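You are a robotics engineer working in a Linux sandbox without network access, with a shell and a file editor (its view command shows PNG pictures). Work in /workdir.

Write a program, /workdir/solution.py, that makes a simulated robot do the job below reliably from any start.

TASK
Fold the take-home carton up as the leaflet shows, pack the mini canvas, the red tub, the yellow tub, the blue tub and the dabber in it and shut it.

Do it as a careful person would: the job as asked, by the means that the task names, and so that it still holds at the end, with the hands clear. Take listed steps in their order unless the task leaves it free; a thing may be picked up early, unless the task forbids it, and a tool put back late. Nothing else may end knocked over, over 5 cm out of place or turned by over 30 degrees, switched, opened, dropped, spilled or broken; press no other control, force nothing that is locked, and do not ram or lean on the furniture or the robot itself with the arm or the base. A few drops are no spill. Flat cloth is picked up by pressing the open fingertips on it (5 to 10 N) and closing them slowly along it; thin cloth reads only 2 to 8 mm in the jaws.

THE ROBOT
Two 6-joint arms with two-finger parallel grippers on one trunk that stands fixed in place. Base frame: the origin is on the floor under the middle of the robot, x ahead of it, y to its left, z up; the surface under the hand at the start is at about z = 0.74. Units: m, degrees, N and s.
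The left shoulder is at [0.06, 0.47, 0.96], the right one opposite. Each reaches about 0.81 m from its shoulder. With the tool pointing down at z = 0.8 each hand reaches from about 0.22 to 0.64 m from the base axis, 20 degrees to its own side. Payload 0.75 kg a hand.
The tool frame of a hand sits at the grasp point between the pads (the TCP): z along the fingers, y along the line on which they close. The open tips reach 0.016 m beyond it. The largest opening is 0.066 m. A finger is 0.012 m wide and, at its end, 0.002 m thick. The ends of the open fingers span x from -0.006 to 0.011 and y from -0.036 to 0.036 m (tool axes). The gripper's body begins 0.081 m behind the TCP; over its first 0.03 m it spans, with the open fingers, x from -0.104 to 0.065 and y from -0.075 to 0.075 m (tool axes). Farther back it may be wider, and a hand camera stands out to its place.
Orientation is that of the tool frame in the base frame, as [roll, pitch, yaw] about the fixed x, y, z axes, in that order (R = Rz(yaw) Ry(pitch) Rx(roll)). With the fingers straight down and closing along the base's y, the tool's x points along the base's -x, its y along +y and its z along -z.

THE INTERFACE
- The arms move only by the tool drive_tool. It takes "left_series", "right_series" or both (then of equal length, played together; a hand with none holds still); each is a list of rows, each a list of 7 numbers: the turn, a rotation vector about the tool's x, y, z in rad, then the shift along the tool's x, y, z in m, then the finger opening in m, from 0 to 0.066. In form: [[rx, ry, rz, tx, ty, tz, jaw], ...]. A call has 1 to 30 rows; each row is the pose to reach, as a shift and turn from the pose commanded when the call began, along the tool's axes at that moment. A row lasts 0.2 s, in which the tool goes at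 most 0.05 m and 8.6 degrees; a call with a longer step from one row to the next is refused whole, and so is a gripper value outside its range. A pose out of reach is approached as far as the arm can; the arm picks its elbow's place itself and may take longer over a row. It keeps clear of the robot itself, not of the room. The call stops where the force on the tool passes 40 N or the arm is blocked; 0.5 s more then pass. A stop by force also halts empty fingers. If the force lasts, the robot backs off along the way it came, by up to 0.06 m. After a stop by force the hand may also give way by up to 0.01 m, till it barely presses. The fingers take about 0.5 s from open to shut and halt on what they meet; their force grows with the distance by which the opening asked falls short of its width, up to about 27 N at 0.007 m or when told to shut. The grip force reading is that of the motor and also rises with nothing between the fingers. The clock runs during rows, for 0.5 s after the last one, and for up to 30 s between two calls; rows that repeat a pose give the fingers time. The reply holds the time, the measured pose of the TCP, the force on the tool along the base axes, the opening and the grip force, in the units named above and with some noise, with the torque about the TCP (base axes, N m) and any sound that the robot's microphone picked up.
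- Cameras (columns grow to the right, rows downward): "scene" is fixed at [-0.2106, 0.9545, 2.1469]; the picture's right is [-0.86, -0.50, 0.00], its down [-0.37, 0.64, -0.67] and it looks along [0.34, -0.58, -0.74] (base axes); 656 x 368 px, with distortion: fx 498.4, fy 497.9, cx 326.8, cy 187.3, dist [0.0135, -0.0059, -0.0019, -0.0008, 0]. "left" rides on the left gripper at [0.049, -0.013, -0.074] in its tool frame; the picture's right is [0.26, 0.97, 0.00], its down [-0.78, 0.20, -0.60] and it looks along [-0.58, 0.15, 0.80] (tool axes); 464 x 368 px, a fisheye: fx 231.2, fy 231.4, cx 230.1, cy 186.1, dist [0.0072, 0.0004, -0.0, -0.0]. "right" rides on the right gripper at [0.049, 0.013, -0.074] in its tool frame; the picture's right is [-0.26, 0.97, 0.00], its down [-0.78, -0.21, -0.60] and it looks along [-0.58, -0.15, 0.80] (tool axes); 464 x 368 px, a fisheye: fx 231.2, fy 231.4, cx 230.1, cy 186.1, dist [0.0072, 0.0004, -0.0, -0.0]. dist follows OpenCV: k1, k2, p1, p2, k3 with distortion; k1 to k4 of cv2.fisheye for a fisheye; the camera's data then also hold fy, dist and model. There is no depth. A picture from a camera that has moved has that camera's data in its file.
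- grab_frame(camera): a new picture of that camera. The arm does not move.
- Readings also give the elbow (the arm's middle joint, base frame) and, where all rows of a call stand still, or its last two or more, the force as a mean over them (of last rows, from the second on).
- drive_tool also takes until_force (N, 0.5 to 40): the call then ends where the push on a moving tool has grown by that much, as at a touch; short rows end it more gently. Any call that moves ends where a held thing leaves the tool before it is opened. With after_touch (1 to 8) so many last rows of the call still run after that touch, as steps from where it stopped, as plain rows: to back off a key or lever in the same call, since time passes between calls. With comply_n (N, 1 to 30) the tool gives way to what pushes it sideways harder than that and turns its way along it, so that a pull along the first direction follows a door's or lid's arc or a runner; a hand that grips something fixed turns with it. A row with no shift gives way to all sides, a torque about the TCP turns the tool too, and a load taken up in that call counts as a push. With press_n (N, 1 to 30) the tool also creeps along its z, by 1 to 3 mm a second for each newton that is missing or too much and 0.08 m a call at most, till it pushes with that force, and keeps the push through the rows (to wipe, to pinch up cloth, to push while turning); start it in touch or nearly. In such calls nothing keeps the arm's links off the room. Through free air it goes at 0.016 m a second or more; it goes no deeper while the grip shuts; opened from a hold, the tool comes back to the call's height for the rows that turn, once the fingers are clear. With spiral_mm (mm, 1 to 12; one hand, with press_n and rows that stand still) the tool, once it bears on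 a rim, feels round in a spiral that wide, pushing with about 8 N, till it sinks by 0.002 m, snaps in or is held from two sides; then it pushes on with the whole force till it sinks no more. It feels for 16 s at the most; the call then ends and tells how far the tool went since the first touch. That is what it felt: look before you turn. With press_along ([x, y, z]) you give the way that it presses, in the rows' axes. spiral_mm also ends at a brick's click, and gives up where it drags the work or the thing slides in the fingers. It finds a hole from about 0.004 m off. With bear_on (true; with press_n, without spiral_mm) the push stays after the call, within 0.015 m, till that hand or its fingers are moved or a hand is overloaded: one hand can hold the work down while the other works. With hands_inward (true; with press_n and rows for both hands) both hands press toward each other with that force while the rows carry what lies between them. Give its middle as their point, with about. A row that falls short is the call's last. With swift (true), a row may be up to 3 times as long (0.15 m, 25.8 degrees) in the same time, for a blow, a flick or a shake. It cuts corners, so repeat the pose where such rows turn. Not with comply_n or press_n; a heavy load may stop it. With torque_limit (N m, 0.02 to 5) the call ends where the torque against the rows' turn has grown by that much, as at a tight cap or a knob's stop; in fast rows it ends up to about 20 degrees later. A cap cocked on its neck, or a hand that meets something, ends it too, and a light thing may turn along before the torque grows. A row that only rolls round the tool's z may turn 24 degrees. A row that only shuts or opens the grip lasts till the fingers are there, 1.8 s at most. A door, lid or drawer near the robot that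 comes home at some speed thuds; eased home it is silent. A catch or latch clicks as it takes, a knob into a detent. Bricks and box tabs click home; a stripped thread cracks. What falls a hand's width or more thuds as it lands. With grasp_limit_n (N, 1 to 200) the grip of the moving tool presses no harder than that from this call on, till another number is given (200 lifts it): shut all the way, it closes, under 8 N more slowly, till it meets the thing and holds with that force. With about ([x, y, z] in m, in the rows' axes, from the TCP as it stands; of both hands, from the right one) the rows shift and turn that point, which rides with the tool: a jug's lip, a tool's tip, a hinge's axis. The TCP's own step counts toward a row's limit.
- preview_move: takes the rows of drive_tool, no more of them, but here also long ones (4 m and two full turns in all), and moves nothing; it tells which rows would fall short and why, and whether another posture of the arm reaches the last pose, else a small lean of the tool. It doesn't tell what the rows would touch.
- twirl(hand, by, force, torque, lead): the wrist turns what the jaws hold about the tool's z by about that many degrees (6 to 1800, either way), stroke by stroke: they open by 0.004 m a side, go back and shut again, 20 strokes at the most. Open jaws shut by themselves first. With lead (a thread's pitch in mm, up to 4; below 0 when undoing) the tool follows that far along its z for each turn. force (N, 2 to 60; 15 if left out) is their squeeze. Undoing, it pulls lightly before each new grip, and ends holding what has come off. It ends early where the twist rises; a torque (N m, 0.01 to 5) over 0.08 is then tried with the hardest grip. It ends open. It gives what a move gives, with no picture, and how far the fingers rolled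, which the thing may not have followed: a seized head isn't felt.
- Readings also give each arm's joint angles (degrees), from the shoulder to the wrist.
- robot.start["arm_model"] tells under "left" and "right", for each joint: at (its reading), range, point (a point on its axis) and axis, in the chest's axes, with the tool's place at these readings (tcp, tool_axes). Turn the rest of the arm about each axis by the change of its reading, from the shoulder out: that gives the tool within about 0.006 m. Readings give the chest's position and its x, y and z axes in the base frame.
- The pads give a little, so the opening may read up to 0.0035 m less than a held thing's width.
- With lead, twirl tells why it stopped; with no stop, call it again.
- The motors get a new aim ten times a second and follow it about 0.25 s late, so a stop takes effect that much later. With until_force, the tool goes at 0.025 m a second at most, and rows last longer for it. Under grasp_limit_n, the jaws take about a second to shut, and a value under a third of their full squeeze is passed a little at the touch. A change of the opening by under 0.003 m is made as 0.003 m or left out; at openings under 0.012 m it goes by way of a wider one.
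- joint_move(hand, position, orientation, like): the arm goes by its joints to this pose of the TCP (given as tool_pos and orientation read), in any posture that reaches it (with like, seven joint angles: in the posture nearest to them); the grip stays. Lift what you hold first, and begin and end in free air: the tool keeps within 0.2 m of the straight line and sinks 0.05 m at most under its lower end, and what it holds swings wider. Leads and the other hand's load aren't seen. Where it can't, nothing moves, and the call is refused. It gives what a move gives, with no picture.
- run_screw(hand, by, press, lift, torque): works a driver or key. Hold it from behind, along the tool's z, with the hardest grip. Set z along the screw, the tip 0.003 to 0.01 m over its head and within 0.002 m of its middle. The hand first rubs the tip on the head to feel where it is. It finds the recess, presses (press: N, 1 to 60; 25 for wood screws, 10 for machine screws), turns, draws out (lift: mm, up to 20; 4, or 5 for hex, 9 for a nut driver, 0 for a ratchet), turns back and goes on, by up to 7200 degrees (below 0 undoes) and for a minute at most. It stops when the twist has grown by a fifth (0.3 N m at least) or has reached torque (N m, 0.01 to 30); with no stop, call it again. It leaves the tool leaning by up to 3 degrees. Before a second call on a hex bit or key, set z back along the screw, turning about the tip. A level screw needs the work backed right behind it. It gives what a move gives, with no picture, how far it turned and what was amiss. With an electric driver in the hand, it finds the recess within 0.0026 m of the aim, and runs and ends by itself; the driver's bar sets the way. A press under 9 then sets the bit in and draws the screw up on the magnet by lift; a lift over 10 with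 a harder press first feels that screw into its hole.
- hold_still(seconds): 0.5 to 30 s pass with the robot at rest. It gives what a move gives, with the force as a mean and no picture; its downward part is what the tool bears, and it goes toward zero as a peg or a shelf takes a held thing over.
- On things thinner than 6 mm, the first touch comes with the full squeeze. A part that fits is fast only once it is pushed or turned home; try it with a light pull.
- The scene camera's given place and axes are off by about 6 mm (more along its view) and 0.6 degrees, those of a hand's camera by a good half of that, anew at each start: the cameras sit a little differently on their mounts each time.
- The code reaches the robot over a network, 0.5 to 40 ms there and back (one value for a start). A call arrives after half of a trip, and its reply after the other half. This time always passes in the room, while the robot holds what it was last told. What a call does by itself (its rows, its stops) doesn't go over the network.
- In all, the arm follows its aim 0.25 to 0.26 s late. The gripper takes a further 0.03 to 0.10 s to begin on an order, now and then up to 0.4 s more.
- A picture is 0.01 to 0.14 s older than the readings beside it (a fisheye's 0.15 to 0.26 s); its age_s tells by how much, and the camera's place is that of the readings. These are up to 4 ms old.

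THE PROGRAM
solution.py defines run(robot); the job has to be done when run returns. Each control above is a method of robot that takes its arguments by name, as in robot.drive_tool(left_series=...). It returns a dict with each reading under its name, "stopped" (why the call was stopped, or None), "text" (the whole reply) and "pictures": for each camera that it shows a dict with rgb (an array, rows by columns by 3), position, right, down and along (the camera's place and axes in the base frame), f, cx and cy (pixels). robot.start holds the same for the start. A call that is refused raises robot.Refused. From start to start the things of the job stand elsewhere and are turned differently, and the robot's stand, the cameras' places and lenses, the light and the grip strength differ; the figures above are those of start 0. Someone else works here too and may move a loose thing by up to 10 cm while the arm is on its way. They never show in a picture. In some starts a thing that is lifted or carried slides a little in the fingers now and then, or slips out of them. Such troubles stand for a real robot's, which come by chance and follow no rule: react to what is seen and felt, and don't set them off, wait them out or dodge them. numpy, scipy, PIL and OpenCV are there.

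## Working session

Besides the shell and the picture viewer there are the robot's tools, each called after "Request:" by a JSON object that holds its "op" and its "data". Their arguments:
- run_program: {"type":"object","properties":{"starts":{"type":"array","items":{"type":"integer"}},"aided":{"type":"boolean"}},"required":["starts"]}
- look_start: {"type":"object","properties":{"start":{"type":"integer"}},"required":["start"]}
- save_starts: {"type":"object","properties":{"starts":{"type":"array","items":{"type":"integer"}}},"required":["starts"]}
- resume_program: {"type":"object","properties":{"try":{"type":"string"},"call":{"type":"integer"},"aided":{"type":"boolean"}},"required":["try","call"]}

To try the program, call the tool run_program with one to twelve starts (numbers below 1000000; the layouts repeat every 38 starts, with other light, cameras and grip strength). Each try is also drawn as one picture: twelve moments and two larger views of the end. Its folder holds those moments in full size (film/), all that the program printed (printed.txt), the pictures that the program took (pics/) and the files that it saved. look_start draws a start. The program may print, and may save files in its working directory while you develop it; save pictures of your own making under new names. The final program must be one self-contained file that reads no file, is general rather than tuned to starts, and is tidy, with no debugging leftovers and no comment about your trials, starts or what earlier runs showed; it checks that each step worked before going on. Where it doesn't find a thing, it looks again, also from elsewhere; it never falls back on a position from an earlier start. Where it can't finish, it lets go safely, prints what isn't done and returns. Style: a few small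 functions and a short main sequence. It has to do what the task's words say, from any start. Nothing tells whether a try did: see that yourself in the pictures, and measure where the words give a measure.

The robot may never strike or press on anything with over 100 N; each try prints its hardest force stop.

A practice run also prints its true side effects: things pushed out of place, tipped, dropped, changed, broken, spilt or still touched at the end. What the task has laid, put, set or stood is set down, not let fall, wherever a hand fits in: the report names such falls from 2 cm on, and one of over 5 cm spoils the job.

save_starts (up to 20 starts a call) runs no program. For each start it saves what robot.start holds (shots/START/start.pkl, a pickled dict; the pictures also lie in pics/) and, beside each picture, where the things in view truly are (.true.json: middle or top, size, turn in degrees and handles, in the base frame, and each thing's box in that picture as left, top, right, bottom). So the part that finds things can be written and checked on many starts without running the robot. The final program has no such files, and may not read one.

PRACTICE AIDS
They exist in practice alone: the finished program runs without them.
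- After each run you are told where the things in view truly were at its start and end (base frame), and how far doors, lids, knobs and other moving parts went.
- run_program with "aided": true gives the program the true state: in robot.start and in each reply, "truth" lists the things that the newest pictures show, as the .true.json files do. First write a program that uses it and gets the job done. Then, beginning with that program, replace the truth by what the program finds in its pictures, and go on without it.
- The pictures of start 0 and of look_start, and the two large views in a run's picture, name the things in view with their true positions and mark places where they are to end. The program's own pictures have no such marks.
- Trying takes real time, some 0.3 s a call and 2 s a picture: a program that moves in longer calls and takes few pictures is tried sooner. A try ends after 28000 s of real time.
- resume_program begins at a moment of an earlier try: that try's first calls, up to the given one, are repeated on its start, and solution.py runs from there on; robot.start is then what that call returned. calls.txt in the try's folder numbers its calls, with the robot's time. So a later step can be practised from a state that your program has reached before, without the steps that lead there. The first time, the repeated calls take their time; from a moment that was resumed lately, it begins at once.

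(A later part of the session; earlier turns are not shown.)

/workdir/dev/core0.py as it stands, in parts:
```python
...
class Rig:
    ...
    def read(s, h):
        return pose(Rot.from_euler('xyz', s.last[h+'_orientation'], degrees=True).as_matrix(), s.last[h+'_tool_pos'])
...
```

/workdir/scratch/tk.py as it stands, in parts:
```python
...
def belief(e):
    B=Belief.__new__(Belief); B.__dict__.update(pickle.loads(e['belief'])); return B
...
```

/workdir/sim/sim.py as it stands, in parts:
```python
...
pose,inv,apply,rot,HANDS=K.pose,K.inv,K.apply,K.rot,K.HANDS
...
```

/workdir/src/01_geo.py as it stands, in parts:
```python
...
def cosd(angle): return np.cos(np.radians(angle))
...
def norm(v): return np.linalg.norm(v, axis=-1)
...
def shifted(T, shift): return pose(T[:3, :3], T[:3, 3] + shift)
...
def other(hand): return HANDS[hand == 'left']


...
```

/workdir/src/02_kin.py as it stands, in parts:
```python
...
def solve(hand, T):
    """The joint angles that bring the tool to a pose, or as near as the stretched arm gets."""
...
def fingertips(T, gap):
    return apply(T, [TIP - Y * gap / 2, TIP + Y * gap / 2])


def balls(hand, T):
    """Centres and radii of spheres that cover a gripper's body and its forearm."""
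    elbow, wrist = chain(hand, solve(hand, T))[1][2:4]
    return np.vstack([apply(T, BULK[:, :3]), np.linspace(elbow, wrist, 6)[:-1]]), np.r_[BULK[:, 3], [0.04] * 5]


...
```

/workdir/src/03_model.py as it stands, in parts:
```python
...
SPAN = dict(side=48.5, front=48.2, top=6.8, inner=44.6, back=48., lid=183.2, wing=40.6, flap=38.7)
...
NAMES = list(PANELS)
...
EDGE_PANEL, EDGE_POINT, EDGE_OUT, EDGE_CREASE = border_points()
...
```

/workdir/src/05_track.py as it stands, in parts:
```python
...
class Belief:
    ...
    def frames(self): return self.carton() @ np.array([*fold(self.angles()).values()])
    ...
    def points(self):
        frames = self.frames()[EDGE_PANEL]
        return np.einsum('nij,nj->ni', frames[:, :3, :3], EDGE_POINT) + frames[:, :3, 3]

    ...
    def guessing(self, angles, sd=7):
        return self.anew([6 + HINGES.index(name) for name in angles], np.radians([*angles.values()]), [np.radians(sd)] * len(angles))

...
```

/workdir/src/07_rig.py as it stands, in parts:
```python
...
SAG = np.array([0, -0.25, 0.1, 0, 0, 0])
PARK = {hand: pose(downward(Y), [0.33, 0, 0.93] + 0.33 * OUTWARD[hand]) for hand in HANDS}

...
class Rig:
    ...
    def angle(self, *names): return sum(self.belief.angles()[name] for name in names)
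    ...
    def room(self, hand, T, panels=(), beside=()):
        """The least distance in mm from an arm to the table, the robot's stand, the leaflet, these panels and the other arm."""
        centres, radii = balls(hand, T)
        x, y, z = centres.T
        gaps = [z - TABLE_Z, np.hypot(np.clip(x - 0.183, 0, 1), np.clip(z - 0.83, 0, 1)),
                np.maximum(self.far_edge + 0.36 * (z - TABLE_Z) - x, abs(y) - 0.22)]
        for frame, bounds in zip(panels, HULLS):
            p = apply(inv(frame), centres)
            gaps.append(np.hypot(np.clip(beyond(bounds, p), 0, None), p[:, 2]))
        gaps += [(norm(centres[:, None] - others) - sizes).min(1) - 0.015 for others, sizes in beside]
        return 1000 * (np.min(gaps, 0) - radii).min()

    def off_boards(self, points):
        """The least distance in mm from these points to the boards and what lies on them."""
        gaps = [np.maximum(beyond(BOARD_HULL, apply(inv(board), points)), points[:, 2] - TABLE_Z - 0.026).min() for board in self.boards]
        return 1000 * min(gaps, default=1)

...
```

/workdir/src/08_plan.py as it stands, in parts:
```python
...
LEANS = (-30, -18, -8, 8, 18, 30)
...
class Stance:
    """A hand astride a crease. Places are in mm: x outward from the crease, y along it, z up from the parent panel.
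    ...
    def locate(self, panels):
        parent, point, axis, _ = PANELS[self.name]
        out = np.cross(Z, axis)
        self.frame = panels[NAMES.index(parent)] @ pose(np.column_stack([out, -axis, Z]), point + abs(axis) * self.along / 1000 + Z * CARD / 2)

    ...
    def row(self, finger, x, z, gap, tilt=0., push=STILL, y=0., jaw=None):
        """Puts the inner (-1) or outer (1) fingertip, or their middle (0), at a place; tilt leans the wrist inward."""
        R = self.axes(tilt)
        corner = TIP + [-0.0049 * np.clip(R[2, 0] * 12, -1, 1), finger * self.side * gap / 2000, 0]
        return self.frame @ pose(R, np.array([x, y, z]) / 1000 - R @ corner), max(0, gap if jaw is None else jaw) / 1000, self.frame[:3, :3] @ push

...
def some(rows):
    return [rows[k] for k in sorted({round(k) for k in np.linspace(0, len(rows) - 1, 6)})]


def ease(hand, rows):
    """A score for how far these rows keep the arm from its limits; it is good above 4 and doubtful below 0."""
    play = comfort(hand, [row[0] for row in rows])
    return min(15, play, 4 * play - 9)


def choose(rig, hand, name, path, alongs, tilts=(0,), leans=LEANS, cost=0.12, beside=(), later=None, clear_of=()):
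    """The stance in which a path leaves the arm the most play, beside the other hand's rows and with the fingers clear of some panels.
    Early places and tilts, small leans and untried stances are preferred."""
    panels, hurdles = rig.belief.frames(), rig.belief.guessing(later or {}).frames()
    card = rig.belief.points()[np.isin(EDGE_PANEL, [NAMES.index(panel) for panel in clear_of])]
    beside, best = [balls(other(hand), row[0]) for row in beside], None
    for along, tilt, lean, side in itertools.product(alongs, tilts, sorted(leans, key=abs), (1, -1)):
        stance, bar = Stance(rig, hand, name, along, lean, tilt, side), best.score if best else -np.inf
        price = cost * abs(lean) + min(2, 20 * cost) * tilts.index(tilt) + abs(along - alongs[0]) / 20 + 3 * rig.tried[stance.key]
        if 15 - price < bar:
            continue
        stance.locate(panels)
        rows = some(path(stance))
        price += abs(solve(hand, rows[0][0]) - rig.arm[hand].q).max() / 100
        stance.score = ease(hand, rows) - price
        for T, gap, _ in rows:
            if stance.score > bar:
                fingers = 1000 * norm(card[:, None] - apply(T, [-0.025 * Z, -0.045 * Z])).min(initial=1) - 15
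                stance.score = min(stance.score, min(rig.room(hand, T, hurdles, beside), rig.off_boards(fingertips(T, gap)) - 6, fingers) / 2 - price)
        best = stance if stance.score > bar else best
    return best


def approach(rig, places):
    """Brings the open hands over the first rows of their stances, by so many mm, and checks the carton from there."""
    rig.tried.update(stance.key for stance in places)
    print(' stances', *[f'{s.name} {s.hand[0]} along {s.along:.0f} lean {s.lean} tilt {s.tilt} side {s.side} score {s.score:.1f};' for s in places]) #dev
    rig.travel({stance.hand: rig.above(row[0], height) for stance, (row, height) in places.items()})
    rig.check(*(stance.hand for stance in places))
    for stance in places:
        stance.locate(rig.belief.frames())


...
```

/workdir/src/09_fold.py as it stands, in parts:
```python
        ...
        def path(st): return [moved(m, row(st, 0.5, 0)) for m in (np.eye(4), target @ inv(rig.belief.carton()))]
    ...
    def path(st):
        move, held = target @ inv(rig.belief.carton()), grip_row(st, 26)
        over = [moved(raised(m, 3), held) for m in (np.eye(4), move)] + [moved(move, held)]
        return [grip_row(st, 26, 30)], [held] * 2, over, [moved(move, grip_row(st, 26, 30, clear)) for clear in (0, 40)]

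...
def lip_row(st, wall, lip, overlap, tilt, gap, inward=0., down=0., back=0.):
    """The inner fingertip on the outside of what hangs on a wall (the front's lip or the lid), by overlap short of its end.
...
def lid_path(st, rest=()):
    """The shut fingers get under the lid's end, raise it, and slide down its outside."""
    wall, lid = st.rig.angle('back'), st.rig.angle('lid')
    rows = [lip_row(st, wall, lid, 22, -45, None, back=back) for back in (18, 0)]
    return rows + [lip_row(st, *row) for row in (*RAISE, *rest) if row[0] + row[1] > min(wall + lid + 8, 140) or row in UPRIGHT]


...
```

```bash
cd /workdir; sed -n '/DONE flap/,$p' scratch/batch0.txt | grep -v hits | head -50 | cut -c1-200; sed -n '/DONE fearL/,/DONE front/p' scratch/batch1.txt | cut -c1-200 | sed -n 10,40p
```

```text
DONE flap 447
DONE bearR 447
DONE bearL 447
== mark 469 back
ACT back lift_lid 3.0
 stances wingL l along 190 lean 25 tilt 0 side 1 score 3.0; sideL r along -30 lean 0 tilt 0 side -1 score 12.7;
 see 472 lr 0.94 0.95x136 0.94x236 
 see 477 l 0.95 0.95x137 
   !! 481 left hand out of reach: row 9 too far
UPSET 481 a pose was out of reach
 see 487 lr 0.94 0.90x138 0.94x328 
  -> 487 t=467 [ 0.392 -0.16 ] 3 back=15(15) lid=-4(-5)
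== mark 487 back
ACT back raise_back 6.0
 stances back l along 0 lean 0 tilt 0 side 1 score 13.3; sideL r along -30 lean -30 tilt 0 side -1 score 6.0;
 see 490 lr 0.86 0.86x233 0.86x393 
 see 495 l 0.86 0.86x224 
 see 504 lr 0.90 0.91x263 0.90x455 
  -> 504 t=488 [ 0.395 -0.16 ] 4
== mark 504 back
ACT back raise_back 3.5
 stances back l along 0 lean 8 tilt 0 side 1 score 12.5; sideL r along -30 lean -30 tilt 0 side -1 score 3.5;
 see 507 lr 0.87 0.88x276 0.87x440 
 see 512 l 0.85 0.85x264 
 see 521 lr 0.89 0.90x282 0.89x474 
  -> 521 t=508 [ 0.395 -0.159] 4
== mark 521 back
ACT back raise_back 3.4
 stances back l along 0 lean 0 tilt 0 side 1 score 10.7; sideL r along -30 lean -42 tilt 0 side -1 score 3.4;
 see 524 lr 0.86 0.86x229 0.86x421 
 see 527 l 0.84 0.84x215 
 see 536 lr 0.90 0.91x262 0.90x474 
  -> 536 t=527 [ 0.393 -0.164] 2
== mark 536 back
 here 0.6; (0,0,0) 0.6 (-1,0,0) 0.6 (0,-1,0) 0.6 (0,0,-1) 0.5 (0,0,1) 0.6 (-1,0,1) 0.7 (-1,-1,1) 0.7 (-1,-1,0) 0.6 (0,-1,1) 0.7 (-2,-1,1) 0.6
ACT back raise_back 0.6
 stances back l along 0 lean 8 tilt 0 side 1 score 9.6; sideL r along -30 lean -42 tilt 0 side -1 score 0.6;
 see 539 lr 0.87 0.87x278 0.87x467 
 see 542 l 0.63 0.63x266 
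 see 551 lr 0.90 0.92x288 0.90x504 
  -> 551 t=546 [ 0.389 -0.171] 1
== mark 551 back
 here 0.5; (0,0,0) 0.5 (-1,0,0) 0.5 (0,-1,0) 0.5 (-1,-1,0) 0.5 (0,-1,-1) 0.4 (0,-1,1) 0.5 (0,0,1) 0.5 (-1,-1,1) 0.5 (-1,0,1) 0.5 (-2,-1,1) 0.5
ACT back raise_back 0.5
 stances back l along 0 lean -8 tilt 0 side 1 score 10.1; sideL r along -30 lean -30 tilt 0 side -1 score 0.5;
 see 554 lr 0.88 0.89x203 0.88x367 
 see 559 l 0.86 0.86x192 
 see 568 lr 0.89 0.90x205 0.89x399 
  -> 568 t=567 [ 0.39  -0.171] 1
== mark 568 back
== mark 224 bearL
 here -3.3; (0,0,1) -3.1 (-1,0,1) -2.1 (-1,-1,1) -3.2 (-1,1,1) -1.5 (-2,1,1) -4.4 (-1,1,2) -4.7 (-1,2,1) -0.7 (-2,2,1) -2.4 (-1,2,2) -4.7 (0,2,2) -4.7
MOVE carry [ 0.365 -0.03 ] 10
 stances sideR l along 45 lean -30 tilt 0 side -1 score 8.9;
 see 226 l 0.92 0.92x246 
 see 234 lr 0.92 0.91x281 0.92x360 
  -> 234 t=227 [ 0.371 -0.032] 13
== mark 234 bearL
 here -4.7; (0,0,1) -3.1 (-1,0,1) -4.8 (0,-1,1) -3.0 (-1,-1,1) -4.8 (0,-2,1) -3.0 (-1,-2,1) -4.8 (0,-2,2) -5.3 (0,-3,1) -3.0 (0,-1,2) -5.3 (-1,-2,2) -5.3
ACT bearL fold_ear -4.7
 stances sideL l along 93 lean 8 tilt -8 side -1 score -4.7; sideL r along -33 lean -30 tilt 12 side -1 score 2.4;
   !! hits 235 {('left:fingerm', 'platform'): 21.3}
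 see 237 lr 0.88 0.86x240 0.88x382 
   !! hits 238 {('left:fingerm', 'platform'): 10.9}
   !! hits 239 {('left:fingerm', 'platform'): 11.3}
   !! hits 240 {('left:fingerm', 'platform'): 11.6}
   !! hits 241 {('left:fingerm', 'platform'): 11.8}
 see 242 l 0.83 0.83x189 
   !! hits 243 {('left:fingerm', 'platform'): 12.0}
   !! hits 244 {('left:fingerm', 'platform'): 19.9}
   !! hits 245 {('left:fingerm', 'platform'): 18.4}
 see 252 lr 0.91 0.90x255 0.91x415 
  -> 252 t=245 [ 0.372 -0.032] 12 bearL=97(97)
DONE bearL 245
DONE fearR 245
DONE fearL 245
== mark 252 front
 here 1.4; (-1,0,1) -1.8 (-1,-1,1) -1.9 (-1,1,1) 3.3 (-2,1,1) 0.7 (-1,1,2) -2.9 (-2,0,1) -4.6 (-1,0,2) -3.8 (0,1,2) 2.4 (-2,1,2) -4.6 (-2,2,1) 0.7
ACT front rock 1.4
 stances sideL l along 45 lean 18 tilt 0 side -1 score 1.4; front r along 0 lean 0 tilt -15 side -1 score 13.5;
 see 255 lr 0.92 0.93x193 0.92x361 
```

```bash
cd /workdir; timeout 100 python3 -u sim/go.py - "**layout(8),off=1,mu_f=.7,mu_c=.45,cols=3,resume='a_241',opts=dict(log=1,touch=1,upto='wingL',view=dict(az=-10,el=20,width=.55,at=(0,-30,60)))" 2>&1 | cut -c1-220 | head -20;  timeout 100 python3 -u sim/go.py - "**layout(8),off=1,mu_f=.7,mu_c=.45,cols=3,resume='a_487',opts=dict(log=1,touch=1,upto='wingL',view=dict(az=-10,el=20,width=.55,at=(0,-30,60)))" 2>&1 | cut -c1-220 | head -20
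```

```text
== mark 241 front
ACT front roll_front 9.6
 stances front r along 0 lean 0 tilt 0 side -1 score 11.8; front l along 0 lean 0 tilt 30 side -1 score 9.6;
 see 244 rl 0.85 0.77x175 0.85x352 
 see 249 r 0.78 0.78x166 
 #251 over | r [-1 -178  40] e[-1 -4 -3] F[-1 -2 -7] gap 0.0/16 | hold 25 | front=26 top=7 inner=6 sideL=80 fearL=89 bearL=95 sideR=78 fearR=89 bearR=95 | [0.388, -0.071, 0.741] -10 0
       l:m>base[2,-2,-18] r:p>inner[1,3,0]
 #252 over | r [ 2 -124  78] e[2 1 2] F[-4 -9 7] gap 0.0/17 | hold 25 | front=68 | [0.388, -0.071, 0.741] -10 0
       l:m>base[2,-2,-18] r:m>inner[-1,2,0]
 #253 over | r [-1 -110  58] e[-1 2 2] F[1 -2 6] gap 43.7/0 | hold 25 | front=89 inner=4 | [0.388, -0.071, 0.741] -10 0
       l:m>base[2,-2,-18] r:p>inner[0,2,-1]
 #254 over | r [-1 -96 55] e[-1 -4 -5] F[-5 -12  7] gap 42.7/0 | hold 25 | front=93 top=19 inner=10 fearL=106 fearR=105 | [0.388, -0.071, 0.741] -10 0
       l:m>base[2,-3,-18] r:p>inner[1,6,0] front>fearL[-1,12,1] front>fearR[2,9,0]
 #255 over | r [-0 -82 54] e[-0 1 1] F[-0 -3 -4] gap 43.6/0 | hold 24 | top=44 | [0.388, -0.071, 0.741] -10 0
       l:m>base[2,-2,-18] r:p>inner[0,4,-3] front>fearL[0,8,-1] front>fearR[1,6,-1]
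 #256 over | r [0 -83 52] e[0 3 4] F[0 -0 -0] gap 30.8/1 | hold 24 | top=60 sideL=82 sideR=81 | [0.388, -0.071, 0.741] -10 0
       l:m>base[1,-1,-18] r:p>inner[1,1,-7] front>fearL[-1,2,0] front>fearR[1,2,0] inner>fearL[0,0,-1] inner>fearR[1,0,-2]
 #257 over | r [1 -85 51] e[1 -2 15] F[-7 -13 28] gap 30.0/0 | hold 24 | front=91 top=64 inner=28 sideL=85 sideR=85 fearR=108 | [0.388, -0.071, 0.741] -10 0
       l:m>base[1,-2,-18] r:p>inner[4,10,-22] front>fearL[-7,11,0] front>fearR[7,11,0] inner>fearL[-6,-2,-15] inner>fearR[6,-2,-16]
   !! 258 force
== mark 487 back
ACT back raise_back 6.0
 stances back l along 0 lean 0 tilt 0 side 1 score 13.3; sideL r along -30 lean -30 tilt 0 side -1 score 6.0;
 see 490 lr 0.86 0.86x233 0.86x393 
 see 495 l 0.86 0.86x224 
 #497 raise | l [-2 187 188] e[-2 -1 -0] F[-4 6 4] gap 0.0/17 | hold 26 | front=90 top=90 inner=90 back=15 lid=-5 flap=46 sideL=90 fearL=90 bearL=95 wingL=89 sideR=90 fearR=90 bearR=95 wingR=89 | [0.397, -0.159, 0.741] 4
       r:p>base[1,1,-9] r:m>base[1,1,-10] top>fearR[0,0,-1]
 #498 raise | l [-1 110 71] e[-1 -0 -0] F[0 0 3] gap 0.0/17 | hold 26 | | [0.397, -0.159, 0.741] 4 0
       r:p>base[1,1,-9] r:m>base[1,1,-10] top>fearR[0,0,-1]
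 #499 raise | l [-10 90 41] e[-10 -8  5] F[-4 8 6] gap 0.0/17 | hold 26 | | [0.397, -0.159, 0.741] 4 0
       r:p>base[1,1,-9] r:m>base[1,1,-9] top>fearR[0,0,-1]
 see 504 lr 0.90 0.91x263 0.90x455 
  -> 504 t=488 [ 0.395 -0.16 ] 4
== mark 504 back
ACT back raise_back 3.5
 stances back l along 0 lean 8 tilt 0 side 1 score 12.5; sideL r along -30 lean -30 tilt 0 side -1 score 3.5;
 see 507 lr 0.87 0.88x276 0.87x440 
 see 512 l 0.85 0.85x264 
 #514 raise | l [-7 187 189] e[-2 -1 -0] F[-4 6 4] gap 0.0/17 | hold 25 | | [0.398, -0.159, 0.741] 4 0
       r:p>base[1,1,-10] r:m>base[1,1,-11] top>fearR[0,0,-1]
```

```bash
cd /workdir; python3 - <<'E'
p='src/08_plan.py'; s=open(p).read()
a=s.index("def choose("); b=s.index("def approach(")
s=s[:a]+'''def finger_room(rig, T, gap, card):
    """The least distance in mm from the fingers to the boards, the robot's stand and some points of the card."""
    tips, shanks = fingertips(T, gap), fingertips(shifted(T, -0.05 * T[:3, 2]), gap + 0.02)
    stand = np.maximum(*(np.vstack([tips, shanks])[:, [0, 2]] - STAND).T).min()
    return min(rig.off_boards(tips) - 6, 1000 * stand - 12, 1000 * norm(card[:, None] - apply(T, [-0.025 * Z, -0.045 * Z])).min(initial=1) - 15)


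def choose(rig, hand, name, path, alongs, tilts=(0,), leans=LEANS, cost=0.12, beside=(), later=None, clear_of=()):
    """The stance in which a path leaves the arm the most play, beside the other hand's rows and with the fingers clear of some panels.
    Early places and tilts, small leans and untried stances are preferred."""
    panels, hurdles = rig.belief.frames(), rig.belief.guessing(later or {}).frames()
    card = rig.belief.points()[np.isin(EDGE_PANEL, [NAMES.index(panel) for panel in clear_of])]
    beside, best, bar = [balls(other(hand), row[0]) for row in beside], None, -np.inf
    for along, tilt, lean, side in itertools.product(alongs, tilts, sorted(leans, key=abs), (1, -1)):
        stance = Stance(rig, hand, name, along, lean, tilt, side)
        price, stale = cost * abs(lean) + min(2, 20 * cost) * tilts.index(tilt) + abs(along - alongs[0]) / 20, 2 * min(2, rig.tried[stance.key])
        if 15 - price - stale < bar:
            continue
        stance.locate(panels)
        rows = path(stance)
        price += abs(solve(hand, rows[0][0]) - rig.arm[hand].q).max() / 100
        stance.score = ease(hand, rows) - price
        for T, gap, _ in some(rows):
            if stance.score - stale > bar:
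                stance.score = min(stance.score, min(rig.room(hand, T, hurdles, beside), finger_room(rig, T, gap, card)) / 2 - price)
        if stance.score - stale > bar:
            best, bar = stance, stance.score - stale
    return best


'''+s[b:]
open(p,'w').write(s)
p='src/07_rig.py'; s=open(p).read()
s=s.replace("np.hypot(np.clip(x - 0.183, 0, 1), np.clip(z - 0.83, 0, 1))","norm(np.clip(centres[:, [0, 2]] - STAND, 0, None))")
s=s.replace("PARK = {","STAND = np.array([0.183, 0.83])  # x and z of the front top edge of the robot's own stand\nPARK = {")
open(p,'w').write(s)
p='src/09_fold.py'; s=open(p).read()
s=s.replace("""    rows = [lip_row(st, wall, lid, 22, -45, None, back=back) for back in (18, 0)]
""","""    behind_flap = 18 + SPAN['flap'] * max(0, cosd(wall + lid + st.rig.angle('flap')))
    rows = [lip_row(st, wall, lid, 22, -45, None, back=back) for back in (behind_flap, 0)]
""")
open(p,'w').write(s)
E
timeout 500 python3 -u sim/go.py - "**layout(8),off=1,mu_f=.7,mu_c=.45,cols=3,resume='a_469',opts=dict(log=1)" > scratch/o.txt 2>&1; cut -c1-200 scratch/o.txt | grep -v "^==" | head -150
```

```text
 here -33.2; (0,0,0) 5.1
MOVE carry [ 0.385 -0.085] 0
 stances sideL r along 20 lean -8 tilt 0 side 1 score 14.1;
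 see 471 r 0.97 0.97x179 
 see 478 lr 0.97 0.91x75 0.97x269 
  -> 478 t=457 [ 0.385 -0.084] 1
ACT back lift_lid 10.0
 stances wingL l along 190 lean 15 tilt 0 side -1 score 10.0; sideL r along -30 lean -15 tilt 0 side -1 score 13.0;
 see 481 lr 0.89 0.88x189 0.89x303 
 see 486 l 0.87 0.87x177 
 #488 grip | l [-88 186 23] e[-1 0 -1] F[-0 0 5] gap 2.7/10 | hold 26 | front=90 top=90 inner=90 flap=46 sideL=90 fearL=90 bearL=95 wingL=88 sideR=90 fearR=90 bearR=95 wingR=89 | [0.385, -0.083, 0.741
 #489 lid | l [-88 169 58] e[-0 1 -0] F[3 -5 -7] gap 2.7/10 | hold 26 | back=24 lid=2 | [0.385, -0.083, 0.741] 1 0
 see 493 lr 0.93 0.95x217 0.93x378 
  -> 493 t=473 [ 0.384 -0.083] 0 back=17(17) lid=-5(-5)
ACT back raise_back 6.2
 stances back l along 0 lean 0 tilt 0 side 1 score 13.5; sideL r along -30 lean -30 tilt 0 side -1 score 6.2;
 see 496 lr 0.84 0.84x192 0.84x351 
 see 501 l 0.82 0.82x179 
 #504 raise | l [-1 186 191] e[-1 -3 2] F[-1 2 -2] gap 0.0/17 | hold 25 | back=56 lid=12 | [0.386, -0.082, 0.741] 1 0
 #505 raise | l [3 112 72] e[3 1 1] F[-0 2 5] gap 0.0/17 | hold 25 | back=78 lid=5 | [0.386, -0.082, 0.741] 1 0
 #506 raise | l [2 98 38] e[2 0 3] F[-5 13 8] gap 0.0/17 | hold 25 | back=91 lid=0 | [0.386, -0.082, 0.741] 1 0
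   !! hits 508 {('left:rail', 'lid'): 0.5, ('left:rail', 'flap'): 0.5}
 see 511 lr 0.89 0.91x194 0.89x390 flap+5
  -> 511 t=496 [ 0.385 -0.082] 0 back=42(41) flap=51(46)
DONE back 496
ACT mini canvas search 4
 see 514 lr 0.82 0.00x0 0.82x45 flap+5
 sighted mini canvas -0.05 [0.305  0.3975 0.746 ] 48 true [0.491, -0.358, 0.754] 94
 sighted mini canvas 0.65 [ 0.4875 -0.355   0.746 ] 96 true [0.491, -0.358, 0.754] 94
 see 516 lr 0.81 0.00x0 0.81x41 flap+5
  -> 516 t=498 [ 0.385 -0.082] 0
ACT mini canvas pick 14.4
 pick mini canvas right lean 0 take 13.6 put 14.4
 sighted mini canvas 0.75 [ 0.4895 -0.355   0.746 ] 96 true [0.491, -0.358, 0.754] 94
 sighted mini canvas 0.77 [ 0.4895 -0.356   0.746 ] 96 true [0.491, -0.358, 0.754] 94
 #523 grip | r [103 -274  8] e[-1 -0 -1] F[-0 1 5] gap 49.9/14 | back=41 lid=-4 | [0.386, -0.082, 0.741] 1 0
 see 527 lr 0.00 0.00x0 0.00x0 flap+5
UPSET 527 the carton does not look as expected
 see 533 lr 0.81 0.91x200 0.81x326 
  -> 533 t=511 [ 0.384 -0.082] 0 flap=47(46)
ACT mini canvas place 4
 see 536 lr 0.78 0.00x0 0.78x141 
 #539 down | r [-31 -40  4] e[0 -1 -0] F[-1 0 6] gap 49.6/27 | | [0.386, -0.082, 0.741] 1 0
 sighted mini canvas 0.76 [ 0.3555 -0.1226  0.7428] 180 true [0.357, -0.123, 0.751] -179
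 see 545 lr 0.88 0.00x0 0.88x180 
  -> 545 t=519 [ 0.384 -0.083] 0
DONE mini canvas 519
ACT red tub search 4
 see 548 lr 0.83 0.00x0 0.83x42 
 sighted red tub 0.63 [0.34   0.4375 0.746 ] 0 true [0.341, 0.435, 0.756] -110
 sighted red tub -0.05 [ 0.245 -0.515  0.74 ] 0 true [0.341, 0.435, 0.756] -110
 see 550 lr 0.81 0.00x0 0.81x41 
  -> 550 t=521 [ 0.384 -0.084] 0
ACT red tub pick 7.5
 pick red tub left lean -27 take 12.9 put 10.2
 sighted red tub 0.78 [0.344  0.4355 0.746 ] 0 true [0.341, 0.435, 0.756] -110
 sighted red tub 0.80 [0.343  0.4345 0.746 ] 0 true [0.341, 0.435, 0.756] -110
 #557 grip | l [-39 523  9] e[-2 2 -0] F[-2 -0 8] gap 35.5/14 | | [0.386, -0.084, 0.741] 1 0
UPSET 558 nothing is in the jaws
 see 564 lr 0.93 0.91x202 0.93x322 
  -> 564 t=533 [ 0.382 -0.084] 0
ACT red tub search 4
 see 567 lr 0.80 0.00x0 0.80x42 
 sighted red tub -0.05 [0.2225 0.5525 0.74  ] 0 true [-1.147, 0.273, -149.19] 59
 sighted red tub -0.05 [ 0.23   -0.6125  0.74  ] 0 true [-1.147, 0.273, -149.19] 59
 see 570 lr 0.93 0.90x200 0.93x332 
 sighted red tub -0.05 [0.5775 0.245  0.74  ] 0 true [-1.488, 0.23, -230.678] -164
 sighted red tub -0.05 [0.245 0.13  0.74 ] 0 true [-1.488, 0.23, -230.678] -164
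 sighted red tub -0.05 [ 0.5125 -0.2675  0.74  ] 0 true [-1.488, 0.23, -230.678] -164
 sighted red tub -0.05 [ 0.22   -0.2275  0.74  ] 0 true [-1.488, 0.23, -230.678] -164
 see 573 lr 0.94 0.84x43 0.94x121 
 sighted red tub -0.05 [0.41   0.4125 0.746 ] 0 true [-1.881, 0.182, -346.084] 135
 sighted red tub -0.05 [0.4525 0.2825 0.74  ] 0 true [-1.881, 0.182, -346.084] 135
 sighted red tub -0.05 [ 0.32 -0.42  0.74] 0 true [-1.881, 0.182, -346.084] 135
 sighted red tub -0.05 [ 0.4575 -0.23    0.74  ] 0 true [-1.881, 0.182, -346.084] 135
 see 576 lr 0.95 0.93x292 0.95x474 
 sighted red tub -0.05 [0.225 0.28  0.74 ] 0 true [-2.324, 0.127, -504.471] 166
 sighted red tub -0.05 [0.7225 0.2725 0.74  ] 0 true [-2.324, 0.127, -504.471] 166
 sighted red tub -0.05 [ 0.32   -0.4325  0.74  ] 0 true [-2.324, 0.127, -504.471] 166
 sighted red tub -0.05 [ 0.295 -0.125  0.74 ] 0 true [-2.324, 0.127, -504.471] 166
 see 578 lr 0.96 0.94x304 0.96x488 
  -> 578 t=539 [ 0.381 -0.084] 1
ACT red tub search 4
 see 581 lr 0.73 0.00x0 0.73x43 
 sighted red tub -0.05 [0.22   0.5525 0.74  ] 0 true [-2.828, 0.064, -720.833] 9
 sighted red tub -0.05 [ 0.7275 -0.6325  0.74  ] 0 true [-2.828, 0.064, -720.833] 9
 see 584 lr 0.93 0.91x204 0.93x324 
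 sighted red tub -0.05 [0.25 0.24 0.74] 0 true [-3.17, 0.022, -889.081] -162
 sighted red tub -0.05 [0.23 0.1  0.74] 0 true [-3.17, 0.022, -889.081] -162
 sighted red tub -0.05 [ 0.2325 -0.4075  0.74  ] 0 true [-3.17, 0.022, -889.081] -162
 sighted red tub -0.05 [ 0.2225 -0.2075  0.74  ] 0 true [-3.17, 0.022, -889.081] -162
 see 587 lr 0.92 0.81x39 0.92x114 
 sighted red tub -0.05 [0.32  0.42  0.746] 0 true [-3.562, -0.027, -1104.196] -4
 sighted red tub -0.05 [0.43  0.125 0.74 ] 0 true [-3.562, -0.027, -1104.196] -4
 sighted red tub -0.05 [ 0.3125 -0.525   0.74  ] 0 true [-3.562, -0.027, -1104.196] -4
 sighted red tub -0.05 [ 0.46   -0.3575  0.746 ] 0 true [-3.562, -0.027, -1104.196] -4
 see 590 lr 0.95 0.93x287 0.95x466 
 sighted red tub -0.05 [0.5125 0.195  0.74  ] 0 true [-4.005, -0.082, -1375.241] 162
 sighted red tub -0.05 [0.6175 0.1525 0.74  ] 0 true [-4.005, -0.082, -1375.241] 162
 sighted red tub -0.05 [ 0.2225 -0.34    0.74  ] 0 true [-4.005, -0.082, -1375.241] 162
 sighted red tub -0.05 [ 0.3825 -0.235   0.74  ] 0 true [-4.005, -0.082, -1375.241] 162
 see 592 lr 0.95 0.93x290 0.95x508 
  -> 592 t=546 [ 0.381 -0.084] 1
ACT red tub search 4
 see 595 lr 0.80 0.00x0 0.80x43 
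 sighted red tub -0.05 [0.255  0.4725 0.74  ] 0 true [-4.509, -0.145, -1719.8] -19
 sighted red tub -0.05 [ 0.2225 -0.5975  0.74  ] 0 true [-4.509, -0.145, -1719.8] -19
 see 598 lr 0.93 0.91x207 0.93x327 
 sighted red tub -0.05 [0.2275 0.2125 0.74  ] 0 true [-4.851, -0.187, -1974.808] 14
 sighted red tub -0.05 [0.22 0.21 0.74] 0 true [-4.851, -0.187, -1974.808] 14
 sighted red tub -0.05 [ 0.22   -0.3225  0.74  ] 0 true [-4.851, -0.187, -1974.808] 14
 sighted red tub -0.05 [ 0.3425 -0.295   0.74  ] 0 true [-4.851, -0.187, -1974.808] 14
 see 601 lr 0.93 0.82x39 0.93x110 
 sighted red tub -0.05 [0.3275 0.4525 0.746 ] 0 true [-5.243, -0.236, -2289.631] -18
 sighted red tub -0.05 [0.44   0.2675 0.74  ] 0 true [-5.243, -0.236, -2289.631] -18
 sighted red tub -0.05 [ 0.32   -0.5475  0.74  ] 0 true [-5.243, -0.236, -2289.631] -18
 sighted red tub -0.05 [ 0.4175 -0.275   0.74  ] 0 true [-5.243, -0.236, -2289.631] -18
 see 604 lr 0.95 0.93x289 0.95x464 
 sighted red tub -0.05 [0.2825 0.465  0.74  ] 0 true [-5.686, -0.291, -2673.334] -13
 sighted red tub -0.05 [0.2325 0.2975 0.74  ] 0 true [-5.686, -0.291, -2673.334] -13
 sighted red tub -0.05 [ 0.2675 -0.4525  0.74  ] 0 true [-5.686, -0.291, -2673.334] -13
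 sighted red tub -0.05 [ 0.69  -0.245  0.74 ] 0 true [-5.686, -0.291, -2673.334] -13
 see 606 lr 0.96 0.94x289 0.96x502 
  -> 606 t=553 [ 0.381 -0.084] 1
ACT red tub search 4
 see 609 lr 0.81 0.00x0 0.81x43 
 sighted red tub -0.05 [0.245 0.44  0.74 ] 0 true [-6.191, -0.353, -3146.09] -151
 sighted red tub -0.05 [ 0.25   -0.5375  0.74  ] 0 true [-6.191, -0.353, -3146.09] -151
 see 612 lr 0.92 0.90x204 0.92x323 
 sighted red tub -0.05 [0.2225 0.22   0.74  ] 0 true [-6.532, -0.396, -3487.858] 17
 sighted red tub -0.05 [0.25   0.2875 0.74  ] 0 true [-6.532, -0.396, -3487.858] 17
 sighted red tub -0.05 [ 0.23 -0.52  0.74] 0 true [-6.532, -0.396, -3487.858] 17
 sighted red tub -0.05 [ 0.27  -0.325  0.74 ] 0 true [-6.532, -0.396, -3487.858] 17
 see 615 lr 0.92 0.80x39 0.92x111 
 sighted red tub -0.05 [0.3175 0.42   0.746 ] 0 true [-6.924, -0.445, -3902.39] -144
 sighted red tub -0.05 [0.41 0.13 0.74] 0 true [-6.924, -0.445, -3902.39] -144
 sighted red tub -0.05 [ 0.325 -0.565  0.74 ] 0 true [-6.924, -0.445, -3902.39] -144
 sighted red tub -0.05 [ 0.4525 -0.28    0.74  ] 0 true [-6.924, -0.445, -3902.39] -144
 see 618 lr 0.95 0.93x286 0.95x462 
 sighted red tub -0.05 [0.35 0.15 0.74] 0 true [-7.368, -0.5, -4398.751] -15
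 sighted red tub -0.05 [0.2375 0.255  0.74  ] 0 true [-7.368, -0.5, -4398.751] -15
 sighted red tub -0.05 [ 0.2525 -0.215   0.74  ] 0 true [-7.368, -0.5, -4398.751] -15
 sighted red tub -0.05 [ 0.6575 -0.23    0.74  ] 0 true [-7.368, -0.5, -4398.751] -15
 see 620 lr 0.95 0.93x287 0.95x491 
  -> 620 t=559 [ 0.381 -0.084] 1
ACT red tub search 4
 see 623 lr 0.77 0.00x0 0.77x43 
 sighted red tub -0.05 [0.23   0.5225 0.74  ] 0 true [-7.872, -0.562, -4999.704] -178
 sighted red tub -0.05 [ 0.25 -0.64  0.74] 0 true [-7.872, -0.562, -4999.704] -178
 see 626 lr 0.93 0.91x209 0.93x329 
```

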